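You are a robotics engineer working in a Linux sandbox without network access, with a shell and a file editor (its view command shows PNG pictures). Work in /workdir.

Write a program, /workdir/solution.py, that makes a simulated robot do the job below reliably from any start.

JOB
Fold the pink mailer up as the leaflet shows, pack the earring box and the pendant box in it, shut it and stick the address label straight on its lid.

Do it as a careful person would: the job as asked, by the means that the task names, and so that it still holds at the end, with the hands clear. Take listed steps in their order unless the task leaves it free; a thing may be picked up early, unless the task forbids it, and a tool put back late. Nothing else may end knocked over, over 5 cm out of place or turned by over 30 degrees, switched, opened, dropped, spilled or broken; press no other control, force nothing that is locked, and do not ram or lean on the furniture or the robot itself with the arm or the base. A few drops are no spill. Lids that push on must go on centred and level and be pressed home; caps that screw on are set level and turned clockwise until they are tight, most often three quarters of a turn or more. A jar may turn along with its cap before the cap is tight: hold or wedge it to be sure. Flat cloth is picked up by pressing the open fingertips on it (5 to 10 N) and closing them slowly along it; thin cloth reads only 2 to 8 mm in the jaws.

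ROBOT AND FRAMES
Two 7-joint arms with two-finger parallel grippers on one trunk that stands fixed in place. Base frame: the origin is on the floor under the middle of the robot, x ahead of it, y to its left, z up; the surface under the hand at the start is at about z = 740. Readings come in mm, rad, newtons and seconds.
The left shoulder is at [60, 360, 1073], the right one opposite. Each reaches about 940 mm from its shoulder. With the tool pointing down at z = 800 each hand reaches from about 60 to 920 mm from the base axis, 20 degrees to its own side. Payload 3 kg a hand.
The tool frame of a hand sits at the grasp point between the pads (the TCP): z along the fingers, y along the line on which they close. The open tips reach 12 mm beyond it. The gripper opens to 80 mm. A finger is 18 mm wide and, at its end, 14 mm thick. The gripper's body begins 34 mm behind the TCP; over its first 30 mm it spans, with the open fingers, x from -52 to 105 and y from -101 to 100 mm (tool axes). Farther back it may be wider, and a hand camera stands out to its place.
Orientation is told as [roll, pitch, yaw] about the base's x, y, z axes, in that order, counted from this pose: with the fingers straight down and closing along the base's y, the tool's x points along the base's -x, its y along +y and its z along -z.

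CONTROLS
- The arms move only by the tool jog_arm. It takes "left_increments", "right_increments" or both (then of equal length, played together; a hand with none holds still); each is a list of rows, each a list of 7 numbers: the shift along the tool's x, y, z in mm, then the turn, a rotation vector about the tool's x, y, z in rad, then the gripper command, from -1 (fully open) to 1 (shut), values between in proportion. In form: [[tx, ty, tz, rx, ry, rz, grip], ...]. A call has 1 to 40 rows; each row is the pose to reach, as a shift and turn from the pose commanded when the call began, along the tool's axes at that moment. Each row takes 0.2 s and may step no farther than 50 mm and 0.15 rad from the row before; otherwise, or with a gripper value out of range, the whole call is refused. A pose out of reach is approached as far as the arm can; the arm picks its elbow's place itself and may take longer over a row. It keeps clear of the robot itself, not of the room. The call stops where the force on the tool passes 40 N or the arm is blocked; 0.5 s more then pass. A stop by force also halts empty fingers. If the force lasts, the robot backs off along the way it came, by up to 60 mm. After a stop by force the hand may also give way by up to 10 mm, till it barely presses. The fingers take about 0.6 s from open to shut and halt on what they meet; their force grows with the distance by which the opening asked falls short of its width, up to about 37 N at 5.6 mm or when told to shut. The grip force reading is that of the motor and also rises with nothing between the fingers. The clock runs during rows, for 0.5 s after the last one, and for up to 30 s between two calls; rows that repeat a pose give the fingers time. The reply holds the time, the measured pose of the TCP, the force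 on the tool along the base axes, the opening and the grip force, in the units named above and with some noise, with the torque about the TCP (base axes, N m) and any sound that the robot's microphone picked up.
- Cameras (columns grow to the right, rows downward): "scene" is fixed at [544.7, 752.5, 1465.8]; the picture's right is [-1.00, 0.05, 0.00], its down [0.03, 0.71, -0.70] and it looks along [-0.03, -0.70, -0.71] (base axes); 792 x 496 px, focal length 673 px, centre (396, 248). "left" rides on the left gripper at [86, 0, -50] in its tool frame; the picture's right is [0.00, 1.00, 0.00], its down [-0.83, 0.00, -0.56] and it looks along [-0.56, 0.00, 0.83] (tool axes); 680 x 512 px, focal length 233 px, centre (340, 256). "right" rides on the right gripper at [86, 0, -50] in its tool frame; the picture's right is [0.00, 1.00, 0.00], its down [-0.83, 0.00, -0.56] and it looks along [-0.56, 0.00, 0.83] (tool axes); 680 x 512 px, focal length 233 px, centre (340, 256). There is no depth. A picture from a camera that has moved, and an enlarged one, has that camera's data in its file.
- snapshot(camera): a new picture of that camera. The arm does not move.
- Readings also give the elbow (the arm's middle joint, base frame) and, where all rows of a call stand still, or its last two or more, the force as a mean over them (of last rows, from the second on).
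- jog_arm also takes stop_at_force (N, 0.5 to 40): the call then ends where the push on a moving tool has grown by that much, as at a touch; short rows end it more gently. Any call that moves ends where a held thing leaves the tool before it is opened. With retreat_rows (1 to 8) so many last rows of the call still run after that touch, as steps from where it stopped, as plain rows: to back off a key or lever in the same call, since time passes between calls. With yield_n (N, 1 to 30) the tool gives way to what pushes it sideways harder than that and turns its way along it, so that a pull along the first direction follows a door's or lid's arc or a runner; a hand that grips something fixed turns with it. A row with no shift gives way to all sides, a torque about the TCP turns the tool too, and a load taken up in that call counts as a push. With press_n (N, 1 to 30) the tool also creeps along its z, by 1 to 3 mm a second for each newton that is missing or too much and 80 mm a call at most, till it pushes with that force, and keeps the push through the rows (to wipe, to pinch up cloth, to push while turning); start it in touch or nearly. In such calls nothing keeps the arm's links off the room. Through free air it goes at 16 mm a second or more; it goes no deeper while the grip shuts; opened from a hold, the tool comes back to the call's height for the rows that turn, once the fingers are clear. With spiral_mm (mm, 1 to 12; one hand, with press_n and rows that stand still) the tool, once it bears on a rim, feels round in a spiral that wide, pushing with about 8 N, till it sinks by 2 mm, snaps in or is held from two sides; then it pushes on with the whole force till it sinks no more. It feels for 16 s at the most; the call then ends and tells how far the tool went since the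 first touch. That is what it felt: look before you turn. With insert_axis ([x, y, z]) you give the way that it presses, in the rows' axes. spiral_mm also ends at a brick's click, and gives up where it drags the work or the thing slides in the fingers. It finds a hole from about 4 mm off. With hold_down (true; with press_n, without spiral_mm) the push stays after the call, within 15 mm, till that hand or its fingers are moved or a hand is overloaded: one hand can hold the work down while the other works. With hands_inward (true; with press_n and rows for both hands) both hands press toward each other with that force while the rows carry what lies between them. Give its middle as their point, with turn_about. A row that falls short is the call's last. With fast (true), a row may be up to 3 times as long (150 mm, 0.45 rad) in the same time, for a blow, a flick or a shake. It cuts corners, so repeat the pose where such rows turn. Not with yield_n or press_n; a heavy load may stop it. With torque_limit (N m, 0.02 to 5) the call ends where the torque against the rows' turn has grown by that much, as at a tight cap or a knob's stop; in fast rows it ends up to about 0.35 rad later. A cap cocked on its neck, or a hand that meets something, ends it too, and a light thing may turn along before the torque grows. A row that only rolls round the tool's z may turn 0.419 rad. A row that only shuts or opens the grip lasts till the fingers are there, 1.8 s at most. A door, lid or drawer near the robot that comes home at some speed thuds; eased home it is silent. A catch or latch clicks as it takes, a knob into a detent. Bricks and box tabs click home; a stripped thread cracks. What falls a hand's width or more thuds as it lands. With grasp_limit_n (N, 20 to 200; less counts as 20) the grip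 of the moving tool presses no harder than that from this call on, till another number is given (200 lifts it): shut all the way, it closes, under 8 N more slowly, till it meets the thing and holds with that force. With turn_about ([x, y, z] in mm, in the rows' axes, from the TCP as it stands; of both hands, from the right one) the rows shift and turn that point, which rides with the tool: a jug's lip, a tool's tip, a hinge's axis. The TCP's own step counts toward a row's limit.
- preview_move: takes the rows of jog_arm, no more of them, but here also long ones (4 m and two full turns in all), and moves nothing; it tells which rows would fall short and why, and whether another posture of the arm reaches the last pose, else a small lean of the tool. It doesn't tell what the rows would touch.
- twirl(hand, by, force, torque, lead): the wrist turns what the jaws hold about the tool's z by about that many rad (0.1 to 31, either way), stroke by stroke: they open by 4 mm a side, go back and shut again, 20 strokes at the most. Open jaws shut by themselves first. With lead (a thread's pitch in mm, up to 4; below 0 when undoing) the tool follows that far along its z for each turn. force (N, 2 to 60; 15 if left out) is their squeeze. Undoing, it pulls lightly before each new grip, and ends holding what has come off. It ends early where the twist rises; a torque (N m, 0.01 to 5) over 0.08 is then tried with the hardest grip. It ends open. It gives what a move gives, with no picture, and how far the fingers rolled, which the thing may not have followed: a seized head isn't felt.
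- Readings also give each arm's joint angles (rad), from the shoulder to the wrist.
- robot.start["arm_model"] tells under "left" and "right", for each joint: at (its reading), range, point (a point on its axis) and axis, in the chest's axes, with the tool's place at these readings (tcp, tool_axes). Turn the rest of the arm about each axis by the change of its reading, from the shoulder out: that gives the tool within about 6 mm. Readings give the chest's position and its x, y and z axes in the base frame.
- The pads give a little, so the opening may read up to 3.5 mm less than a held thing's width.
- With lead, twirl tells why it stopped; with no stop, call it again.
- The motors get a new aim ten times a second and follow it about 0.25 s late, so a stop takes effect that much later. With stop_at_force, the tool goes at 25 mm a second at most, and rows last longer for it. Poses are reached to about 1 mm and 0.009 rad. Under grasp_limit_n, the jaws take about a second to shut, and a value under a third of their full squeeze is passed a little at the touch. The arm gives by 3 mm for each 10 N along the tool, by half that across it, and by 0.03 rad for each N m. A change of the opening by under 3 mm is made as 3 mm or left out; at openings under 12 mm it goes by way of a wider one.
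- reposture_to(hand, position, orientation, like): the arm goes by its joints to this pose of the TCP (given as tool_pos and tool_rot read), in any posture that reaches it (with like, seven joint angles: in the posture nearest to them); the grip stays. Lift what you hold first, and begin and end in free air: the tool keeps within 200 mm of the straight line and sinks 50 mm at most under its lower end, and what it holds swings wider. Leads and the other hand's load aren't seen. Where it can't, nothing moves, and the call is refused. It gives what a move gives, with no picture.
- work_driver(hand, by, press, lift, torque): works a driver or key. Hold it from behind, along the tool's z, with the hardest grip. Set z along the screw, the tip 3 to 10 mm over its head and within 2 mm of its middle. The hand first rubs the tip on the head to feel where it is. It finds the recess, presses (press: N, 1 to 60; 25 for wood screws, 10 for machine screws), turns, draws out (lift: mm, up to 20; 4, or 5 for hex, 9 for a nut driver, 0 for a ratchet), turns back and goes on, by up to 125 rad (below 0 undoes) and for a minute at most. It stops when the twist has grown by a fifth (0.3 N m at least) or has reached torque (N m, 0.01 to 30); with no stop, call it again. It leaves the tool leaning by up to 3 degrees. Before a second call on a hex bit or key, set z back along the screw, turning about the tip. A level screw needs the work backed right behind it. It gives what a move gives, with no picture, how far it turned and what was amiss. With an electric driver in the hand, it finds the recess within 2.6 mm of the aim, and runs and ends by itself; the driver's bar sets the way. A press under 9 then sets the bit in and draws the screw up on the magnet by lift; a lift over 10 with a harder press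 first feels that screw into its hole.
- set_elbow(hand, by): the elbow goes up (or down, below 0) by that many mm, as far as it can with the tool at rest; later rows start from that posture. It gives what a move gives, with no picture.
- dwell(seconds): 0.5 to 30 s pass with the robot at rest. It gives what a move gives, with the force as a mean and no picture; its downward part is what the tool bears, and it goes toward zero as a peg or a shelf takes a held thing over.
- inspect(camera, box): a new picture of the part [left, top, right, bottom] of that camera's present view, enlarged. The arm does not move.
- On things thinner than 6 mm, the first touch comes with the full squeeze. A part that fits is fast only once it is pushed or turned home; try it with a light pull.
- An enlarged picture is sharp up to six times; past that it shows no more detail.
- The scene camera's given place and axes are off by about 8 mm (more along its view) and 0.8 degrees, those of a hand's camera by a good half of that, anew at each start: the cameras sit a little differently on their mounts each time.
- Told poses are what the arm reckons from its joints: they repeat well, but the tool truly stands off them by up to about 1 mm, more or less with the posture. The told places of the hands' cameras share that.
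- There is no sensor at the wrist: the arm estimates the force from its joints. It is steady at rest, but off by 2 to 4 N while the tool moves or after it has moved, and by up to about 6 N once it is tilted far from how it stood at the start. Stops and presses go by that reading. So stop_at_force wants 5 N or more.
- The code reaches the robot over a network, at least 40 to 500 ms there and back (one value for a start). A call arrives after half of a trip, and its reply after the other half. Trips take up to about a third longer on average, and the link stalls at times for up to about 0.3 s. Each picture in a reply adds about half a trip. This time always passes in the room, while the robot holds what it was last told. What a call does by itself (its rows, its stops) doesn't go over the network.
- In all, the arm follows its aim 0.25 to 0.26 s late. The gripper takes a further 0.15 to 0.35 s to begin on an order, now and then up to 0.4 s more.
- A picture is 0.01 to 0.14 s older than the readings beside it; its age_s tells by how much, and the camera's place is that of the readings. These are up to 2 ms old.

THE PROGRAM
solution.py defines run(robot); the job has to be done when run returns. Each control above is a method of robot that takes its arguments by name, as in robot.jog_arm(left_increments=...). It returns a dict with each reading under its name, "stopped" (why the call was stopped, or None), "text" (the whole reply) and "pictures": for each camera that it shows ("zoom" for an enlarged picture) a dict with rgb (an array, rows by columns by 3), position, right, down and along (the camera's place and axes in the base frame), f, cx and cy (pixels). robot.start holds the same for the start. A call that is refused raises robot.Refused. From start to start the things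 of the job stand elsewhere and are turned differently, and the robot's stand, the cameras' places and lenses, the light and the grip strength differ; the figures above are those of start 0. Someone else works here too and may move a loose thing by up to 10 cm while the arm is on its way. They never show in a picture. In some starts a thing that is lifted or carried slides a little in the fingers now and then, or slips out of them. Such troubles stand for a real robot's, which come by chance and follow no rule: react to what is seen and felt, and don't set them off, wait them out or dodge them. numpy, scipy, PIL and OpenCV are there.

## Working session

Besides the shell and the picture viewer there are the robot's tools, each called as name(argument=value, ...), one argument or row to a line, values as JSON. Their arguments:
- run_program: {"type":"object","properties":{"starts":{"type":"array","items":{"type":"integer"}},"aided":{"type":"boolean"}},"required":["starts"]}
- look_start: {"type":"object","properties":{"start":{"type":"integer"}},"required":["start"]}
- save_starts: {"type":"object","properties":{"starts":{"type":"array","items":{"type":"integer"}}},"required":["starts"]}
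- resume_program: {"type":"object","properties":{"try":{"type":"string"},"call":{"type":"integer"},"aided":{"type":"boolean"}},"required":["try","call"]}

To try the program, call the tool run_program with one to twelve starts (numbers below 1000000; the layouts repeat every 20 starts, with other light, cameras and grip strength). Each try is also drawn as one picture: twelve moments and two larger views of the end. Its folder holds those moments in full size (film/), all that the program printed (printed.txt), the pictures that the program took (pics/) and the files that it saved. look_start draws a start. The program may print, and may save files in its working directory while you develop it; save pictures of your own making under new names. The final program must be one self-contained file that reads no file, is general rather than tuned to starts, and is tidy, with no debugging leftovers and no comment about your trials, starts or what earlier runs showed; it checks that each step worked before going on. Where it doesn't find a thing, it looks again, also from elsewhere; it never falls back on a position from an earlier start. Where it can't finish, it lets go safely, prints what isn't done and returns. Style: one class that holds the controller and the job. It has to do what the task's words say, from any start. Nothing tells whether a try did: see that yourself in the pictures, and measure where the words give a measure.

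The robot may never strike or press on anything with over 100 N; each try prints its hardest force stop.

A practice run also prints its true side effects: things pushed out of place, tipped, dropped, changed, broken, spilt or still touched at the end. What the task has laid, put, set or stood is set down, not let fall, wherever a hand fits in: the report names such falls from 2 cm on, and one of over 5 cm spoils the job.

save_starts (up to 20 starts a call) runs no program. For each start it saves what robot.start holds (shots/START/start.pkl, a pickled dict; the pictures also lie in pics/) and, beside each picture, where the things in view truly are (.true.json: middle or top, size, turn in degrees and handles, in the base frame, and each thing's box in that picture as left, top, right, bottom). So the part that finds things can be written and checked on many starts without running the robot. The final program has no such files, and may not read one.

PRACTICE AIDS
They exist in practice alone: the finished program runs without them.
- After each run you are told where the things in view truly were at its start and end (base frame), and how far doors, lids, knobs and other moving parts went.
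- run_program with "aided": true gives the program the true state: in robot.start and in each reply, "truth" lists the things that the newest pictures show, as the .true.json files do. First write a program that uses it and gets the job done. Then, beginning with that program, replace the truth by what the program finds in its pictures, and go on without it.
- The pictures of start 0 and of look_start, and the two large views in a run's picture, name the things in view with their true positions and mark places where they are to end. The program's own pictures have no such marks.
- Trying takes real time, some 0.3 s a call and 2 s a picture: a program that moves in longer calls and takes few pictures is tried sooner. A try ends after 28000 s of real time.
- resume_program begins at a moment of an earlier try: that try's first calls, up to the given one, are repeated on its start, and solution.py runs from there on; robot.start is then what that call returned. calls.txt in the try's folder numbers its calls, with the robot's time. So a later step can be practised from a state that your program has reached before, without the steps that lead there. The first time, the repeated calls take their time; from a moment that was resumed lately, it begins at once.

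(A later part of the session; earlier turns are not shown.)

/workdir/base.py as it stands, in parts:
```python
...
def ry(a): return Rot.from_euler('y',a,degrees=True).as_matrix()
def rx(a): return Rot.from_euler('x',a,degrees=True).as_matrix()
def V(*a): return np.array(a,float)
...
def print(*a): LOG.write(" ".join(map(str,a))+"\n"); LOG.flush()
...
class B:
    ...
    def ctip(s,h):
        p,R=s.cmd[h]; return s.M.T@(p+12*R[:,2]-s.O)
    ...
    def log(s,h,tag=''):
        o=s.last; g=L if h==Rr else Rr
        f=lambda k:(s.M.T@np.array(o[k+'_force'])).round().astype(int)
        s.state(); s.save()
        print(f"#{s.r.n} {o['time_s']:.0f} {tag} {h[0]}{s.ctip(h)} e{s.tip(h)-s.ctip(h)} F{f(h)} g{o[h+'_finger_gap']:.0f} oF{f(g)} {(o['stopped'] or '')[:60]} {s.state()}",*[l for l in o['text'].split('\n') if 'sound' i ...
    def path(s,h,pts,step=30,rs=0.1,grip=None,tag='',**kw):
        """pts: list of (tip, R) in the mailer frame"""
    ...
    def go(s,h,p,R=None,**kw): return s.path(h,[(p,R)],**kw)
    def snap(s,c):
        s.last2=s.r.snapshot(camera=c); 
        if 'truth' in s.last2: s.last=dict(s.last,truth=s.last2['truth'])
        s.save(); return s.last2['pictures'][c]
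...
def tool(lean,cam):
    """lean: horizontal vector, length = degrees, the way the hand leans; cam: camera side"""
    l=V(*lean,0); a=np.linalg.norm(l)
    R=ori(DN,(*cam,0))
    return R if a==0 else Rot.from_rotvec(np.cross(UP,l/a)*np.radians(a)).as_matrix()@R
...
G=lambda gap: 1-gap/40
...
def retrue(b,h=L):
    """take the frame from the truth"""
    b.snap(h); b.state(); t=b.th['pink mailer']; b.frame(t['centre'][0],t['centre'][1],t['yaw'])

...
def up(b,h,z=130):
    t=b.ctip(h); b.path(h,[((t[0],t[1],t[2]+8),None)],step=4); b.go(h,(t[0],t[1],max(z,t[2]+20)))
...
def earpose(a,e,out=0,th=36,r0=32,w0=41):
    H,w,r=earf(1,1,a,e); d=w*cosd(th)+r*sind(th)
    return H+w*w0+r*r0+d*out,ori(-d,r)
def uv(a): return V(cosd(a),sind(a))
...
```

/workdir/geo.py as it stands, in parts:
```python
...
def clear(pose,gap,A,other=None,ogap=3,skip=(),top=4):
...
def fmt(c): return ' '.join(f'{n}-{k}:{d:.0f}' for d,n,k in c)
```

```bash
cd /workdir
cat >> base.py <<'E'
def sidepose(sg,po,gap,lam,v=-10,fwd=6):
    """po = (s,z) of the outer pad's tip"""
    m=V(*po)-uv(-lam)*gap/2
    return V(sg*m[0],v,m[1]),ry(sg*lam)@rx(fwd)@tool((0,0),(0,-1)),G(gap)
def wallpt(al,rho,off=1.5): return V(83,1.5)+rho*uv(al)+off*uv(al-90)
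E
cat > /tmp/k.py <<'E'
from geo import *
H=earpose(88,48,th=32,r0=36,w0=42)
def ph1(al,lam): return wallpt(al,62)-8*uv(90-lam) if al<90-lam else wallpt(al,54)
for lam in (20,25):
  for al,ph,po,gap,l in [(50,84,ph1(50,lam)+V(8,0),80,lam),(60,84,ph1(60,lam),80,lam),(70,84,ph1(70,lam),80,lam),(80,84,ph1(80,lam),80,lam),(89,84,ph1(89,lam),80,lam),(89,84,ph1(89,lam),52,lam),(89,100,wallpt(89,46),48,lam-5),(89,120,wallpt(89,36),44,10),(89,140,wallpt(89,30),34,4),(89,160,wallpt(89,27),22,0)]:
    p,R,g=sidepose(-1,po,gap,l)
    A=dict(fw=84,lfe=min(90,60+al/3),rfe=80,lbe=87,rbe=48,bw=88,low=al,lwt=ph*.45,liw=ph*.55)
    print(lam,al,ph,p,fmt(clear((p,R),gap,A,H,3,top=5)))
E
./k
```

```text
20 50 84 [-91.68 -10.    54.19] body-liw:5 f1-low:8 f1-lwt:8 f1-liw:10 k2-liw:14
20 60 84 [-74.98 -10.    60.61] f1-lwt:0 f1-low:0 f1-liw:3 body-liw:12 k1-liw:13
20 70 84 [-65.29 -10.    65.41] f1-low:-0 f1-lwt:0 f1-liw:4 f2-liw:14 k1-lwt:14
20 80 84 [-56.27 -10.    68.1 ] f1-low:-0 f1-lwt:1 f1-liw:6 f1-lfe:10 f2-liw:11
20 89 84 [-47.85 -10.    69.15] f1-low:-0 f1-lwt:2 f1-lfe:3 f1-liw:8 f1-lbe:9
20 89 84 [-61.01 -10.    64.36] f2-liw:-1 f1-low:-0 f1-lwt:2 f1-lfe:3 f1-liw:8
20 89 100 [-62.12 -10.    53.68] f2-liw:-2 f1-low:-0 f1-lfe:3 f1-lwt:4 f1-lbe:6
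20 89 120 [-63.46 -10.    41.29] f2-liw:-2 f1-low:0 f1-lfe:3 k1-low:4 k1-lwt:4
20 89 140 [-68.06 -10.    32.66] f2-liw:-1 f1-low:0 k1-low:1 k1-lwt:2 f1-lfe:3
20 89 160 [-73.97 -10.    28.47] f2-liw:-1 k1-low:-1 k1-lwt:-1 f1-low:-0 f1-lfe:3
25 50 84 [-92.37 -10.    57.68] f1-low:7 f1-lwt:7 f1-liw:10 body-liw:11 k2-liw:11
25 60 84 [-75.67 -10.    64.1 ] f1-lwt:0 f1-low:0 f1-liw:4 k1-liw:13 k1-lwt:13
25 70 84 [-66.63 -10.    68.64] f1-low:-0 f1-lwt:1 f1-liw:5 f2-liw:12 k1-lwt:15
25 80 84 [-57.6  -10.    71.32] f1-low:-0 f1-lwt:2 f1-liw:7 f1-lfe:10 f2-liw:11
25 89 84 [-49.19 -10.    72.37] f1-low:-0 f1-lwt:3 f1-lfe:3 f1-liw:9 f1-lbe:9
25 89 84 [-61.88 -10.    66.45] f1-low:-0 f2-liw:2 f1-lwt:3 f1-lfe:3 f1-liw:9
25 89 100 [-62.75 -10.    55.68] f1-low:-0 f2-liw:1 f1-lfe:3 f1-lwt:5 f1-lbe:6
25 89 120 [-63.46 -10.    41.29] f2-liw:-2 f1-low:0 f1-lfe:3 k1-low:4 k1-lwt:4
25 89 140 [-68.06 -10.    32.66] f2-liw:-1 f1-low:0 k1-low:1 k1-lwt:2 f1-lfe:3
25 89 160 [-73.97 -10.    28.47] f2-liw:-1 k1-low:-1 k1-lwt:-1 f1-low:-0 f1-lfe:3
```

```bash
cd /workdir && cat > /tmp/x.py <<'E'
def run(robot):
    b=B(robot); lam=24
    b.go(Rr,b.ctip(Rr)-V(0,0,3.5),step=1,tag='press'); retrue(b,L); b.log(Rr)
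    ph1=lambda al: wallpt(al,62)-8*uv(90-lam) if al<90-lam else wallpt(al,54)
    S=lambda po,gap,l: sidepose(-1,po,gap,l)
    p,R,g=S(ph1(50)+V(10,0),80,lam)
    b.go(L,p+V(-20,0,70),R,grip=g); b.go(L,p+V(-3,0,10)); b.go(L,p,step=4); b.snap(L)
    for A in ([48,51,54,57,60,63,66,69],[72,75,78,81,84,86,88,90]):
        b.path(L,[S(ph1(a),80,lam) for a in A],tag='ph1'); b.snap(L); b.log(L)
    K=[(54,80,lam),(54,52,lam),(46,48,lam-5),(36,44,10),(30,34,4),(27,22,0),(27,11,0)]
    for k0,k1 in zip(K,K[1:]):
        b.path(L,[S(wallpt(90,r),gap,l) for r,gap,l in np.linspace(k0,k1,6)[1:]],tag=str(k1)); b.snap(L); b.log(L)
    b.path(L,[(b.ctip(L),None)]*3,grip=1,tag='squeeze'); b.snap(L); b.snap(Rr); b.log(L)
    b.path(L,[(b.ctip(L),None)]*3,grip=G(30),tag='open'); up(b,L,150); b.snap(L); b.snap('scene'); b.log(L)
E
./mk 36 184
```

```text
(no output)
```

resume_program(
  try="036_start17",
  call=184,
  aided=true,
)

```text
start 17: the program ran to its end; ended at 331 s after 30 calls; force stops 0; side effects: order box right back ear is still touched; picture: runs/037_start17/film.png
truly, at the start (base frame, mm): pink mailer middle [478.0, -8.0, 741.0], turned -93.0 degrees; earring box middle [499.0, 317.0, 760.0], turned -87.0 degrees; pink mailer inside top [482.0, -8.0, 743.0], turned -93.0 degrees; pendant box middle [609.0, 323.0, 760.0], turned -87.0 degrees; address label middle [530.0, -325.0, 815.0], turned -87.0 degrees; order board middle [559.0, 320.0, 745.0], turned -87.0 degrees; label feeder middle [573.0, -323.0, 777.0], turned -87.0 degrees; pink mailer right lid wing middle [642.0, -110.0, 741.0], turned to 0.0 degrees (shut 90.0, open 0.0); pink mailer right back ear middle [557.0, -115.0, 741.0], turned to 0.0 degrees (shut 90.0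, open 0.0); pink mailer left inner wall middle [486.0, 173.0, 741.0], turned to 0.0 degrees (shut 90.0, open 0.0); pink mailer right inner wall middle [470.0, -189.0, 741.0], turned to 0.0 degrees (shut 90.0, open 0.0); pink mailer right wall top middle [472.0, -156.0, 741.0], turned to 0.0 degrees (shut 90.0, open 0.0); pink mailer right outer wall middle [473.0, -122.0, 741.0], turned to -0.0 degrees (shut 90.0, open 0.0); pink mailer lid middle [645.0, -15.0, 741.0], turned to -0.0 degrees (shut 90.0, open 0.0); pink mailer left wall top middle [485.0, 140.0, 741.0], turned to 0.0 degrees (shut 90.0, open 0.0); pink mailer back wall middle [563.0, -12.0, 741.0], turned to -0.0 degrees (shut 90.0, open 0.0)
truly, at the end (base frame, mm): pink mailer middle [503.0, 34.0, 743.0], turned -84.0 degrees; earring box middle [499.0, 317.0, 760.0], turned -87.0 degrees; pink mailer inside top [507.0, 35.0, 744.0], turned -84.0 degrees; pendant box middle [609.0, 323.0, 760.0], turned -87.0 degrees; address label middle [530.0, -325.0, 815.0], turned -87.0 degrees; pink mailer right back ear middle [551.0, -59.0, 771.0], turned to 45.0 degrees (shut 90.0, open 0.0); pink mailer right outer wall middle [515.0, -79.0, 742.0], turned to 1.0 degrees (shut 90.0, open 0.0); pink mailer right wall top middle [518.0, -113.0, 742.0], turned to -0.2 degrees (shut 90.0, open 0.0); pink mailer right lid wing middle [572.0, -56.0, 855.0], turned to 0.4 degrees (shut 90.0, open 0.0); pink mailer right front ear middle [474.0, -56.0, 775.0], turned to 72.8 degrees (shut 90.0, open 0.0); pink mailer left lid wing middle [554.0, 132.0, 858.0], turned to 0.2 degrees (shut 90.0, open 0.0); pink mailer right inner wall middle [521.0, -146.0, 742.0], turned to 0.1 degrees (shut 90.0, open 0.0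); pink mailer left inner wall middle [494.0, 128.0, 812.0], turned to 67.7 degrees (shut 90.0, open 0.0); pink mailer left wall top middle [492.0, 155.0, 796.0], turned to 34.7 degrees (shut 90.0, open 0.0); pink mailer back wall middle [559.0, 39.0, 774.0], turned to 87.3 degrees (shut 90.0, open 0.0); pink mailer lid middle [563.0, 38.0, 856.0], turned to -0.4 degrees (shut 90.0, open 0.0)
truly, parts that move: pink mailer right lid wing turns from 90 (shut) to 0 (open) degrees: 0 at the start, 0 to 0.4 on the way, 0.4 at the end; pink mailer right back ear turns from 90 (shut) to 0 (open) degrees: 0 at the start, 0 to 75.3 on the way, 45 at the end; pink mailer left inner wall turns from 90 (shut) to 0 (open) degrees: 0 at the start, 0 to 123.3 on the way, 67.7 at the end; pink mailer right inner wall turns from 90 (shut) to 0 (open) degrees: 0 at the start, 0 to 0.2 on the way, 0.1 at the end; pink mailer right wall top turns from 90 (shut) to 0 (open) degrees: 0 at the start, -0.2 to 0 on the way, -0.2 at the end; pink mailer right outer wall turns from 90 (shut) to 0 (open) degrees: -0 at the start, -0 to 1.1 on the way, 1 at the end; pink mailer lid turns from 90 (shut) to 0 (open) degrees: -0 at the start, -0.4 to -0 on the way, -0.4 at the end; pink mailer left wall top turns from 90 (shut) to 0 (open) degrees: 0 at the start, 0 to 56.9 on the way, 34.7 at the end
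```

```bash
cd /workdir && ./lg 200
```

```text
/workdir/runs/037_start17/
#185 306 press r[104.1 29.1 40.9] e[-0. 0. 3.5] F[ 2 -1 10] g2 oF[-1 -1 3] M=501,33,743,-83,1 bw=86 fw=78 lbe=84 rbe=46 rfe=73 row=1
#186 306 r[106.4 29.6 40.9] e[-0. 0. 3.5] F[ 2 -1 10] g2 oF[ 0 -1 3] M=501,33,743,-83,1 bw=86 fw=78 lbe=84 rbe=46 rfe=73 row=1
#187 308 l[-114.2 -10. 127. ] e[ 0.5 0.1 -0.6] F[-1 -1 0] g80 oF[ 1 -1 10] M=501,33,743,-83,1 lfe=76 liw=49 low=47 lwt=34 rbe=46 rfe=73 row=1
#188 309 l[-97.2 -10. 67. ] e[ 0.5 -0.1 -0.2] F[ 0 -2 0] g80 oF[ 2 -2 11] M=501,33,743,-83,1 lbe=84 lfe=76 liw=49 low=47 lwt=34 rbe=46 rfe=73 row=1
#189 310 l[-94.2 -10. 57. ] e[ 0.6 -0.7 -0.2] F[-1 -3 0] g80 oF[ 1 -1 9] M=501,33,743,-83,1 lbe=84 lfe=76 liw=49 low=47 lwt=34 rbe=46 rfe=73 row=1
#191 312 ph1 l[-67.2 -10. 67.6] e[-0.2 -0.2 -0.3] F[ 0 -3 -1] g80 oF[ 2 -1 10] M=501,33,743,-83,1 lbe=86 lfe=82 liw=49 low=67 lwt=34 rbe=46 rfe=73 row=1
#192 312 l[-67.2 -10. 67.6] e[-0.2 -0.2 -0.3] F[ 0 -3 -1] g80 oF[ 2 -1 10] M=501,33,743,-83,1 lbe=86 lfe=82 liw=49 low=67 lwt=34 rbe=46 rfe=73 row=1
#193 315 ph1 l[-48. -10. 71.8] e[-0. -0.4 -0.5] F[-3 -3 0] g80 oF[2 0 9] M=501,33,743,-83,1 fw=76 lbe=89 lfe=89 liw=49 low=89 lwt=34 rbe=46 rfe=73 row=1
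#194 315 l[-48. -10. 71.8] e[-0. -0.4 -0.5] F[-3 -3 0] g80 oF[2 0 9] M=501,33,743,-83,1 fw=76 lbe=89 lfe=89 liw=49 low=89 lwt=34 rbe=46 rfe=73 row=1
#195 316 (54, 52, 24) l[-60.7 -10. 66.1] e[ 0. -0.1 -0.5] F[-1 -2 2] g52 oF[ 3 0 10] M=501,30,742,-82,0 lbe=89 lfe=88 liw=50 low=87 lwt=36 rbe=48 rfe=73 row=1
#196 316 l[-60.7 -10. 66.1] e[ 0. -0.1 -0.5] F[-1 -2 2] g52 oF[ 3 0 10] M=501,30,742,-82,0 lbe=89 lfe=88 liw=50 low=87 lwt=36 rbe=48 rfe=73 row=1
#197 318 (46, 48, 19) l[-61.8 -10. 55.3] e[ 0.1 -0.9 -0.1] F[-1 0 2] g49 oF[ 2 -1 10] M=501,30,742,-82,0 lbe=89 lfe=88 liw=59 low=86 lwt=44 rbe=48 rfe=73 row=1
#198 318 l[-61.8 -10. 55.3] e[ 0.1 -0.9 -0.1] F[-1 0 2] g49 oF[ 2 -1 10] M=501,30,742,-82,0 lbe=89 lfe=88 liw=59 low=86 lwt=44 rbe=48 rfe=73 row=1
#199 320 (36, 44, 10) l[-62.8 -10. 41.3] e[-0.1 -0.1 -0.1] F[-1 -3 1] g43 oF[ 2 -1 10] M=501,30,742,-82,0 fw=76 lbe=89 lfe=88 liw=75 low=86 lwt=53 rbe=48 rfe=73 row=1
#200 320 l[-62.8 -10. 41.3] e[-0.1 -0.1 -0.1] F[-1 -3 1] g43 oF[ 2 -1 10] M=501,30,742,-82,0 fw=76 lbe=89 lfe=88 liw=75 low=86 lwt=53 rbe=48 rfe=73 row=1
#201 322 (30, 34, 4) l[-67.5 -10. 32.7] e[0.5 0.5 0.8] F[ 2 -1 1] g34 oF[ 3 -1 10] M=502,30,741,-82,0 fw=76 lbe=89 lfe=89 liw=87 low=88 lwt=57 rbe=48 rfe=73 row=1
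#202 322 l[-67.5 -10. 32.7] e[0.5 0.5 0.8] F[ 2 -1 1] g34 oF[ 3 -1 10] M=502,30,741,-82,0 fw=76 lbe=89 lfe=89 liw=87 low=88 lwt=57 rbe=48 rfe=73 row=1
#203 324 (27, 22, 0) l[-73.5 -10. 28.5] e[1.6 0.1 2.6] F[ 2 -2 7] g23 oF[ 2 -1 10] M=502,31,741,-83,0 fw=76 lbe=89 lfe=89 liw=105 low=89 lwt=54 rbe=48 rfe=73 row=1
#204 324 l[-73.5 -10. 28.5] e[1.6 0.1 2.6] F[ 2 -2 7] g23 oF[ 2 -1 10] M=502,31,741,-83,0 fw=76 lbe=89 lfe=89 liw=105 low=89 lwt=53 rbe=48 rfe=73 row=1
#205 325 (27, 11, 0) l[-79. -10. 28.5] e[1.9 0.8 1.3] F[4 0 5] g14 oF[ 1 -1 10] M=502,32,741,-83,0 lbe=90 lfe=90 liw=118 low=90 lwt=53 rbe=47 rfe=73 row=1
#206 325 l[-79. -10. 28.5] e[1.9 0.8 1.3] F[4 0 5] g14 oF[ 1 -1 10] M=502,32,741,-83,0 lbe=90 lfe=90 liw=118 low=90 lwt=54 rbe=47 rfe=73 row=1
#207 327 squeeze l[-79. -10. 28.5] e[-0.3 0.3 0.8] F[3 0 3] g9 oF[1 0 8] M=502,32,741,-83,0 lbe=90 lfe=90 liw=123 low=90 lwt=56 rbe=47 rfe=73 row=1
#209 327 l[-79. -10. 28.5] e[-0.3 0.3 0.8] F[3 0 3] g9 oF[1 0 8] M=502,32,741,-83,0 lbe=90 lfe=90 liw=123 low=90 lwt=56 rbe=47 rfe=73 row=1
#210 329 open l[-79. -10. 28.5] e[0. 0.2 0.3] F[ 3 -1 1] g30 oF[ 0 -1 9] M=502,33,742,-83,0 lbe=90 lfe=90 liw=117 low=90 lwt=44 rbe=46 rfe=73 row=1
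#211 330 l[-79. -10. 36.5] e[ 0.2 -0.4 -0.2] F[ 1 -2 1] g30 oF[1 0 9] M=503,34,743,-84,1 lbe=90 lfe=89 liw=114 low=90 lwt=44 rbe=46 rfe=73 row=1
#212 331 l[-79. -10. 150.] e[ 0. -0.6 -0.3] F[ 1 -1 0] g30 oF[1 0 8] M=503,34,743,-84,1 bw=87 liw=68 lwt=35 rbe=45 rfe=73 row=1
#214 331 l[-79. -10. 150.] e[ 0. -0.6 -0.3] F[ 1 -1 0] g30 oF[1 0 8] M=503,34,743,-84,1 bw=87 liw=68 lwt=35 rbe=45 rfe=73 row=1
```

```bash
cd /workdir && cat > /tmp/x.py <<'E'
def run(robot):
    b=B(robot)
    R=rx(0)@tool((0,0),(0,-1))
    b.go(L,(-79,-8,28),R,grip=G(14)); 
    for z in (24,22,20,18,16,14):
        b.go(L,(-79,-8,z),step=1,tag='down'); 
        if b.last['left_force'][2]>22: break
    b.snap(L); b.snap(Rr)
    b.path(L,[(b.ctip(L),None)]*3,grip=G(9),tag='sq9'); 
    b.path(L,[(b.ctip(L),None)]*3,grip=1,tag='squeeze'); b.snap(L); b.snap(Rr); b.log(L)
    b.path(L,[(b.ctip(L),None)]*3,grip=G(30),tag='open'); up(b,L,150); b.snap(L); b.snap('scene'); b.log(L)
E
./mk 37 205
```

```text
(no output)
```

resume_program(
  try="037_start17",
  call=205,
  aided=true,
)

```text
start 17: the program ran to its end; ended at 341 s after 18 calls; force stops 0; side effects: order box right back ear is still touched; picture: runs/038_start17/film.png
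truly, at the start (base frame, mm): pink mailer middle [478.0, -8.0, 741.0], turned -93.0 degrees; earring box middle [499.0, 317.0, 760.0], turned -87.0 degrees; pink mailer inside top [482.0, -8.0, 743.0], turned -93.0 degrees; pendant box middle [609.0, 323.0, 760.0], turned -87.0 degrees; address label middle [530.0, -325.0, 815.0], turned -87.0 degrees; order board middle [559.0, 320.0, 745.0], turned -87.0 degrees; label feeder middle [573.0, -323.0, 777.0], turned -87.0 degrees; pink mailer right lid wing middle [642.0, -110.0, 741.0], turned to 0.0 degrees (shut 90.0, open 0.0); pink mailer right back ear middle [557.0, -115.0, 741.0], turned to 0.0 degrees (shut 90.0, open 0.0); pink mailer left inner wall middle [486.0, 173.0, 741.0], turned to 0.0 degrees (shut 90.0, open 0.0); pink mailer right inner wall middle [470.0, -189.0, 741.0], turned to 0.0 degrees (shut 90.0, open 0.0); pink mailer right wall top middle [472.0, -156.0, 741.0], turned to 0.0 degrees (shut 90.0, open 0.0); pink mailer right outer wall middle [473.0, -122.0, 741.0], turned to -0.0 degrees (shut 90.0, open 0.0); pink mailer lid middle [645.0, -15.0, 741.0], turned to -0.0 degrees (shut 90.0, open 0.0); pink mailer left wall top middle [485.0, 140.0, 741.0], turned to 0.0 degrees (shut 90.0, open 0.0); pink mailer back wall middle [563.0, -12.0, 741.0], turned to -0.0 degrees (shut 90.0, open 0.0)
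truly, at the end (base frame, mm): pink mailer middle [504.0, 34.0, 743.0], turned -84.0 degrees; earring box middle [499.0, 317.0, 760.0], turned -87.0 degrees; pink mailer inside top [508.0, 34.0, 744.0], turned -84.0 degrees; pendant box middle [609.0, 323.0, 760.0], turned -87.0 degrees; address label middle [530.0, -325.0, 815.0], turned -87.0 degrees; pink mailer right back ear middle [552.0, -59.0, 771.0], turned to 45.3 degrees (shut 90.0, open 0.0); pink mailer right outer wall middle [515.0, -79.0, 742.0], turned to 1.0 degrees (shut 90.0, open 0.0); pink mailer right wall top middle [519.0, -113.0, 742.0], turned to -0.2 degrees (shut 90.0, open 0.0); pink mailer right front ear middle [476.0, -57.0, 774.0], turned to 72.8 degrees (shut 90.0, open 0.0); pink mailer right lid wing middle [572.0, -56.0, 855.0], turned to 0.3 degrees (shut 90.0, open 0.0); pink mailer left lid wing middle [553.0, 132.0, 858.0], turned to 0.2 degrees (shut 90.0, open 0.0); pink mailer right inner wall middle [522.0, -146.0, 742.0], turned to 0.1 degrees (shut 90.0, open 0.0); pink mailer left inner wall middle [494.0, 127.0, 810.0], turned to 72.2 degrees (shut 90.0, open 0.0); pink mailer left wall top middle [491.0, 154.0, 796.0], turned to 34.7 degrees (shut 90.0, open 0.0); pink mailer tuck flap middle [567.0, 37.0, 935.0], turned to -0.0 degrees (shut 90.0, open 0.0); pink mailer back wall middle [559.0, 39.0, 774.0], turned to 87.6 degrees (shut 90.0, open 0.0)
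truly, parts that move: pink mailer right lid wing turns from 90 (shut) to 0 (open) degrees: 0 at the start, 0 to 0.4 on the way, 0.3 at the end; pink mailer right back ear turns from 90 (shut) to 0 (open) degrees: 0 at the start, 0 to 48.2 on the way, 45.3 at the end; pink mailer left inner wall turns from 90 (shut) to 0 (open) degrees: 0 at the start, 0 to 121.9 on the way, 72.2 at the end; pink mailer right inner wall turns from 90 (shut) to 0 (open) degrees: 0 at the start, 0 to 0.1 on the way, 0.1 at the end; pink mailer right wall top turns from 90 (shut) to 0 (open) degrees: 0 at the start, -0.2 to 0 on the way, -0.2 at the end; pink mailer right outer wall turns from 90 (shut) to 0 (open) degrees: -0 at the start, -0 to 1.1 on the way, 1 at the end; pink mailer lid turns from 90 (shut) to 0 (open) degrees: -0 at the start, -0.4 to -0 on the way, -0.4 at the end; pink mailer left wall top turns from 90 (shut) to 0 (open) degrees: 0 at the start, 0 to 59.6 on the way, 34.7 at the end
```

```bash
cd /workdir && ./lg 260
```

```text
/workdir/runs/038_start17/
#206 327 l[-79. -8. 28.] e[ 0.9 -0.1 0.5] F[ 0 -2 2] g16 oF[-1 -1 10] M=502,34,742,-84,0 lbe=90 lfe=90 liw=122 low=90 lwt=46 rbe=45 rfe=73 row=1
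#207 328 down l[-79. -8. 24.] e[ 0.5 -0.2 4.3] F[-4 -4 12] g15 oF[-1 0 9] M=502,34,741,-84,0 lbe=90 lfe=90 liw=122 low=90 lwt=47 rbe=45 rfe=73 row=1
#208 329 down l[-79. -8. 22.] e[0. 0.5 2.9] F[-1 -2 10] g15 oF[-1 -1 10] M=502,34,741,-84,0 lbe=90 lfe=90 liw=122 low=90 lwt=49 rbe=45 rfe=73 row=1
#209 330 down l[-79. -8. 20.] e[0.2 0.5 2.4] F[-1 -3 8] g15 oF[-1 -1 9] M=502,34,741,-84,0 lbe=90 lfe=90 liw=121 low=90 lwt=50 rbe=45 rfe=73 row=1
#210 331 down l[-79. -8. 18.] e[0.1 0.5 3.6] F[-2 -3 10] g15 oF[-1 -1 10] M=502,34,741,-84,0 lbe=90 lfe=90 liw=121 low=90 lwt=50 rbe=45 rfe=73 row=1
#211 332 down l[-79. -8. 16.] e[0. 0.6 5.4] F[-2 -6 17] g15 oF[-1 0 9] M=502,34,741,-84,0 lbe=90 lfe=90 liw=120 low=90 lwt=51 rbe=45 rfe=73 row=1
#212 333 down l[-79. -8. 14.] e[0. 0.8 7.3] F[-3 -7 22] g15 oF[-1 0 9] M=502,34,741,-84,0 lbe=90 lfe=90 liw=119 low=90 lwt=52 rbe=46 rfe=73 row=1
#215 335 sq9 l[-79. -8. 14.] e[-0.4 1.1 7.2] F[-6 -5 20] g11 oF[0 0 8] M=503,33,741,-84,0 lbe=90 lfe=90 liw=121 low=90 lwt=56 rbe=46 rfe=73
#216 336 squeeze l[-79. -8. 14.] e[-0.9 1.1 7.1] F[-6 -5 21] g9 oF[ 1 1 10] M=503,33,741,-83,0 lbe=90 lfe=90 liw=121 low=90 lwt=58 rbe=46 rfe=73
#218 336 l[-79. -8. 14.] e[-0.9 1.1 7.1] F[-6 -5 21] g9 oF[ 1 1 10] M=503,33,741,-83,0 lbe=90 lfe=90 liw=121 low=90 lwt=58 rbe=46 rfe=73
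#219 338 open l[-79. -8. 14.] e[-0.3 1.8 7.4] F[ 1 -1 1] g30 oF[1 0 9] M=503,33,742,-84,0 lbe=89 lfe=89 liw=110 low=90 lwt=54 rbe=46 rfe=73
#220 340 l[-79. -8. 22.] e[ 0.7 -0.6 -0.1] F[0 0 1] g30 oF[1 0 8] M=503,33,742,-83,0 lbe=89 lfe=89 liw=105 low=89 lwt=60 rbe=46 rfe=73
#221 341 l[-79. -8. 150.] e[-0. -0.6 0. ] F[-1 -1 0] g30 oF[1 1 8] M=504,34,743,-84,1 bw=88 liw=72 lwt=35 rbe=45 rfe=73 row=1
#223 341 l[-79. -8. 150.] e[-0. -0.6 0. ] F[-1 -1 0] g30 oF[1 1 8] M=504,34,743,-84,1 bw=88 liw=72 lwt=35 rbe=45 rfe=73 row=1
```

```bash
cd /workdir
for r in 029 030 031 032; do echo == $r; sed -n '/def run0/,/^def run(/p' runs/${r}_start17/solution.py; head -c 60 runs/${r}_start17/solution.py; echo; done; cut -c1-170 runs/030_start17/log.txt | sed -e 's/  */ /g'; cut -c1-170 runs/031_start17/log.txt | sed -e 's/  */ /g' | head -30
```

```text
== 029
RESUME=None
import numpy as np, cv2, pickle
from scipy.spati
== 030
RESUME='8004954503000000000000287d94288c046c656674948c166e75
== 031
RESUME='8004954203000000000000287d94288c046c656674948c166e75
== 032
def run0(robot):
    b=B(robot)
    airear(b,L,-1,b.ang['fw'],125)
    up(b,Rr); b.go(Rr,(150,-54,130)); b.snap('scene'); retrue(b,Rr)
    hold(b,L,(-115,26),tool((0,4),(0,-1)),grip=-1,z=-4.5,hi=100)
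    airear(b,Rr,1,b.ang['fw'],125); b.snap('scene')

def run(robot):
RESUME='8004956403000000000000287d94288c046c656674948c166e75
#14 20 r[85. 26. 31.2] e[-0. 0. -0.2] F[0 1 0] g80 oF[ 1 -2 -2] M=[404.0, -8.0, 742.0],-91.0,0
#15 21 r[85. 26. 8.2] e[ 0.2 -0.5 0.7] F[0 1 0] g80 oF[ 0 -2 -1] M=[404.0, -8.0, 742.0],-91.0,0
#16 24 hold r[85. 26. -3.3] e[-0.4 -0. 7.5] F[ 5 -6 20] g80 oF[ 0 -2 -1] M=[404.0, -8.0, 742.0],-91.0,0
#17 27 l[ -45. -132.7 49.9] e[ 0.8 -0.8 -0.2] F[ 0 -3 -1] g0 oF[ 4 -6 20] M=[404.0, -8.0, 742.0],-91.0,0
#18 28 l[ -45. -132.7 4.9] e[ 0.4 0.2 -0.8] F[ 0 -2 2] g0 oF[ 4 -6 20] M=[404.0, -8.0, 742.0],-91.0,0
#19 30 l[ -45. -132.7 -8.6] e[ 0.7 0. -0.2] F[ 1 -1 0] g0 oF[ 4 -5 20] M=[404.0, -8.0, 742.0],-91.0,0
#20 32 catch l[ -45. -125.7 -8.6] e[-0.1 -0.4 -0. ] F[-1 -4 1] g0 oF[ 4 -5 19] M=[404.0, -8.0, 742.0],-91.0,0
#21 32 catch l[ -45. -124.7 -8.6] e[-0.2 -0.7 0.1] F[ 0 -4 1] g0 oF[ 4 -4 19] M=[405.0, -8.0, 742.0],-91.0,0
edge at 59.68151187943265
#22 35 lift l[ -45. -121.5 11.2] e[-0.8 -0.7 -1.5] F[-2 -6 -2] g0 oF[ 3 -3 20] M=[406.0, -8.0, 744.0],-92.0,2 bw=2 fw=11
#24 37 lift l[ -45. -106.2 35.2] e[-1.1 -0.9 -1.4] F[-4 -7 -1] g0 oF[ 3 0 18] M=[407.0, -8.0, 742.0],-92.0,0 fw=42
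#26 39 lift l[-45. -80.8 49.2] e[-0.2 -0.6 0.2] F[ 0 -5 2] g0 oF[ 2 0 18] M=[407.0, -8.0, 742.0],-92.0,0 fw=72
#28 42 lift l[-45. -54.4 49.8] e[ 0.8 -0.3 0.9] F[ 4 -4 4] g0 oF[ 2 1 17] M=[407.0, -8.0, 741.0],-92.0,0 fw=101
#30 44 lift l[-45. -32.9 38.8] e[1. 0.3 1.8] F[ 2 -2 5] g0 oF[ 2 0 18] M=[407.0, -8.0, 741.0],-92.0,0 fw=130
#32 45 lift l[-45. -28.6 34.5] e[1. 0.3 1.9] F[ 0 -6 6] g0 oF[ 2 1 17] M=[407.0, -8.0, 741.0],-92.0,0 fw=136 lfe=-2 rfe=-2
#34 54 dwell l[-45. -28.6 34.5] e[1. 0.6 1.6] F[ 0 -6 6] g0 oF[ 2 1 17] M=[407.0, -8.0, 741.0],-92.0,0 fw=136 lfe=-4 rfe=-4
#35 57 l[-45. -87.5 47. ] e[ 0. -0.3 0. ] F[ 0 -2 2] g0 oF[ 2 0 17] M=[407.0, -8.0, 742.0],-92.0,0 fw=80 lfe=-1 rfe=-1
#37 61 dwell l[-45. -87.5 47. ] e[ 0.1 -0.3 0. ] F[ 0 -1 2] g0 oF[ 2 1 17] M=[407.0, -8.0, 742.0],-92.0,0 fw=80 lfe=-1 rfe=-1
#39 71 dwell l[-45. -87.5 47. ] e[ 0.1 -0.3 0. ] F[ 0 -1 2] g0 oF[ 2 1 17] M=[407.0, -8.0, 742.0],-92.0,0 fw=80 lfe=-1 rfe=-1
#41 76 l[-45. -25.3 32.6] e[ 0.1 -1.4 2.1] F[-1 -8 6] g0 oF[ 2 1 17] M=[408.0, -7.0, 741.0],-92.0,0 fw=141 lfe=-12 rfe=-12
#43 84 dwell l[-45. -25.3 32.6] e[ 0.3 -0.7 1.6] F[-1 -7 5] g0 oF[ 2 1 17] M=[408.0, -7.0, 741.0],-92.0,0 fw=142 lfe=-14 rfe=-14
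#44 88 l[-45. -84.6 48.8] e[-0.2 0.2 -0.5] F[ 2 -2 0] g0 oF[ 2 1 17] M=[408.0, -7.0, 742.0],-92.0,0 fw=84 lfe=-1 rfe=-1
#45 88 l[-45. -84.6 48.8] e[-0.2 0.2 -0.5] F[ 2 -2 0] g0 oF[ 2 1 17] M=[408.0, -7.0, 742.0],-92.0,0 fw=84 lfe=-1 rfe=-1
#46 89 l[-45. -84.6 56.8] e[ 0.4 0.4 -0.3] F[-1 -2 -2] g0 oF[ 2 1 18] M=[408.0, -7.0, 742.0],-92.0,0 fw=84 lfe=-1 rfe=-1
#47 91 l[-45. -84.6 130. ] e[ 0.2 -0.5 -0.2] F[ 0 0 -1] g0 oF[ 2 2 16] M=[408.0, -7.0, 742.0],-92.0,0 fw=84 lfe=-1 rfe=-1
#48 92 r[84.6 24.5 4.7] e[ 0.2 0.4 -0.1] F[-1 1 2] g80 oF[ 0 0 -1] M=[406.0, -8.0, 742.0],-92.0,0 fw=84 lfe=-1 rfe=-1
#49 93 r[84.6 24.5 30. ] e[0.6 0.1 0.6] F[ 0 0 -1] g80 oF[ 2 -1 1] M=[406.0, -8.0, 742.0],-92.0,0 fw=84 lfe=-1 rfe=-1
#51 94 r[115. 26. 30.6] e[ 0.4 -0.2 0.4] F[0 0 0] g80 oF[ 2 -2 1] M=[406.0, -8.0, 742.0],-92.0,0 fw=84 lfe=-1 rfe=-1
#52 95 r[115. 26. 7.6] e[-0.2 0.4 0.5] F[0 0 0] g80 oF[ 0 -1 1] M=[406.0, -8.0, 742.0],-92.0,0 fw=84 lfe=-1 rfe=-1
#53 97 hold r[115. 26. -3.9] e[0. 0.5 7.2] F[ 5 -5 18] g80 oF[ 1 -1 2] M=[406.0, -8.0, 742.0],-92.0,0 fw=84 lfe=-1 rfe=-1
#54 104 l[-110. -63.7 96. ] e[ 0.3 -0.2 0. ] F[1 0 0] g30 oF[ 4 -5 19] M=[406.0, -8.0, 742.0],-92.0,0 fw=84 lfe=-1 rfe=-1
#55 106 l[-110. -57.6 34.3] e[0.9 0.3 0.1] F[ 0 -1 1] g30 oF[ 4 -5 18] M=[406.0, -8.0, 742.0],-92.0,0 fw=84 lfe=-1 rfe=-1
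#56 107 pinch l[-110. -57.6 34.3] e[0.9 0.1 0.4] F[0 0 1] g3 oF[ 4 -4 18] M=[406.0, -8.0, 742.0],-92.0,0 fw=84 rfe=-1
#57 110 turn l[-105.3 -39.6 36.3] e[0. 0. 0.] F[-2 -3 3] g3 oF[ 2 -1 16] M=[406.0, -6.0, 742.0],-92.0,0 fw=88 lfe=34 rfe=-1 left hand out of reach, approached as far
#59 116 dwell l[-105.3 -39.6 36.3] e[-0. 0.1 0. ] F[-2 -3 3] g3 oF[ 2 -1 16] M=[406.0, -7.0, 742.0],-92.0,0 fw=88 lfe=34 rfe=-1
#60 117 l[-105.3 -39.5 36.2] e[0. 0. 0.] F[-2 -3 4] g3 oF[ 2 -1 16] M=[406.0, -7.0, 742.0],-92.0,0 fw=88 lfe=34 rfe=-1 left hand out of reach, approached as far as 
#61 118 l[-103.9 -39.2 35.3] e[0. 0. 0.] F[-1 -2 0] g30 oF[ 1 -1 16] M=[406.0, -7.0, 742.0],-92.0,0 fw=86 lfe=17 rfe=-1 left hand out of reach, approached as far as
#62 119 l[-104. -39.2 35.4] e[0. 0. 0.] F[-1 -2 0] g30 oF[ 1 -1 16] M=[406.0, -7.0, 742.0],-92.0,0 fw=86 lfe=17 rfe=-1 left hand out of reach, approached as far as
#63 119 free l[-104. -39.2 35.4] e[0. 0. 0.] F[-1 -2 0] g30 oF[ 1 -1 16] M=[406.0, -7.0, 742.0],-92.0,0 fw=86 lfe=17 rfe=-1 left hand out of reach, approached as fa
#64 120 r[115. 26. 4.1] e[0.6 0.1 0.5] F[ 0 1 -2] g80 oF[-2 -2 0] M=[406.0, -7.0, 742.0],-92.0,0 fw=86 lfe=18 rfe=-1
#65 122 r[115. 26. 130.] e[0.4 0.4 0.6] F[ 0 1 -1] g80 oF[-1 -2 0] M=[407.0, -7.0, 742.0],-92.0,0 fw=85 lfe=18 rfe=-1
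#66 123 r[150. -54. 130.] e[0.7 0. 0.4] F[-1 1 -1] g80 oF[ 1 -1 3] M=[407.0, -7.0, 742.0],-92.0,0 fw=84 lfe=18 rfe=-1
#69 124 l[-103. -39.8 35.2] e[0. 0. 0.] F[1 0 2] g80 oF[-1 0 -1] M=[407.0, -7.0, 742.0],-92.0,0 fw=84 lfe=18 rfe=-1 left hand out of reach, approached as far as th
#70 125 l[-103.3 -38.2 35.3] e[0. 0. 0.] F[ 0 -1 -1] g80 oF[ 0 0 -1] M=[407.0, -7.0, 742.0],-92.0,0 fw=84 lfe=18 rfe=-1 left hand out of reach, approached as far as
```

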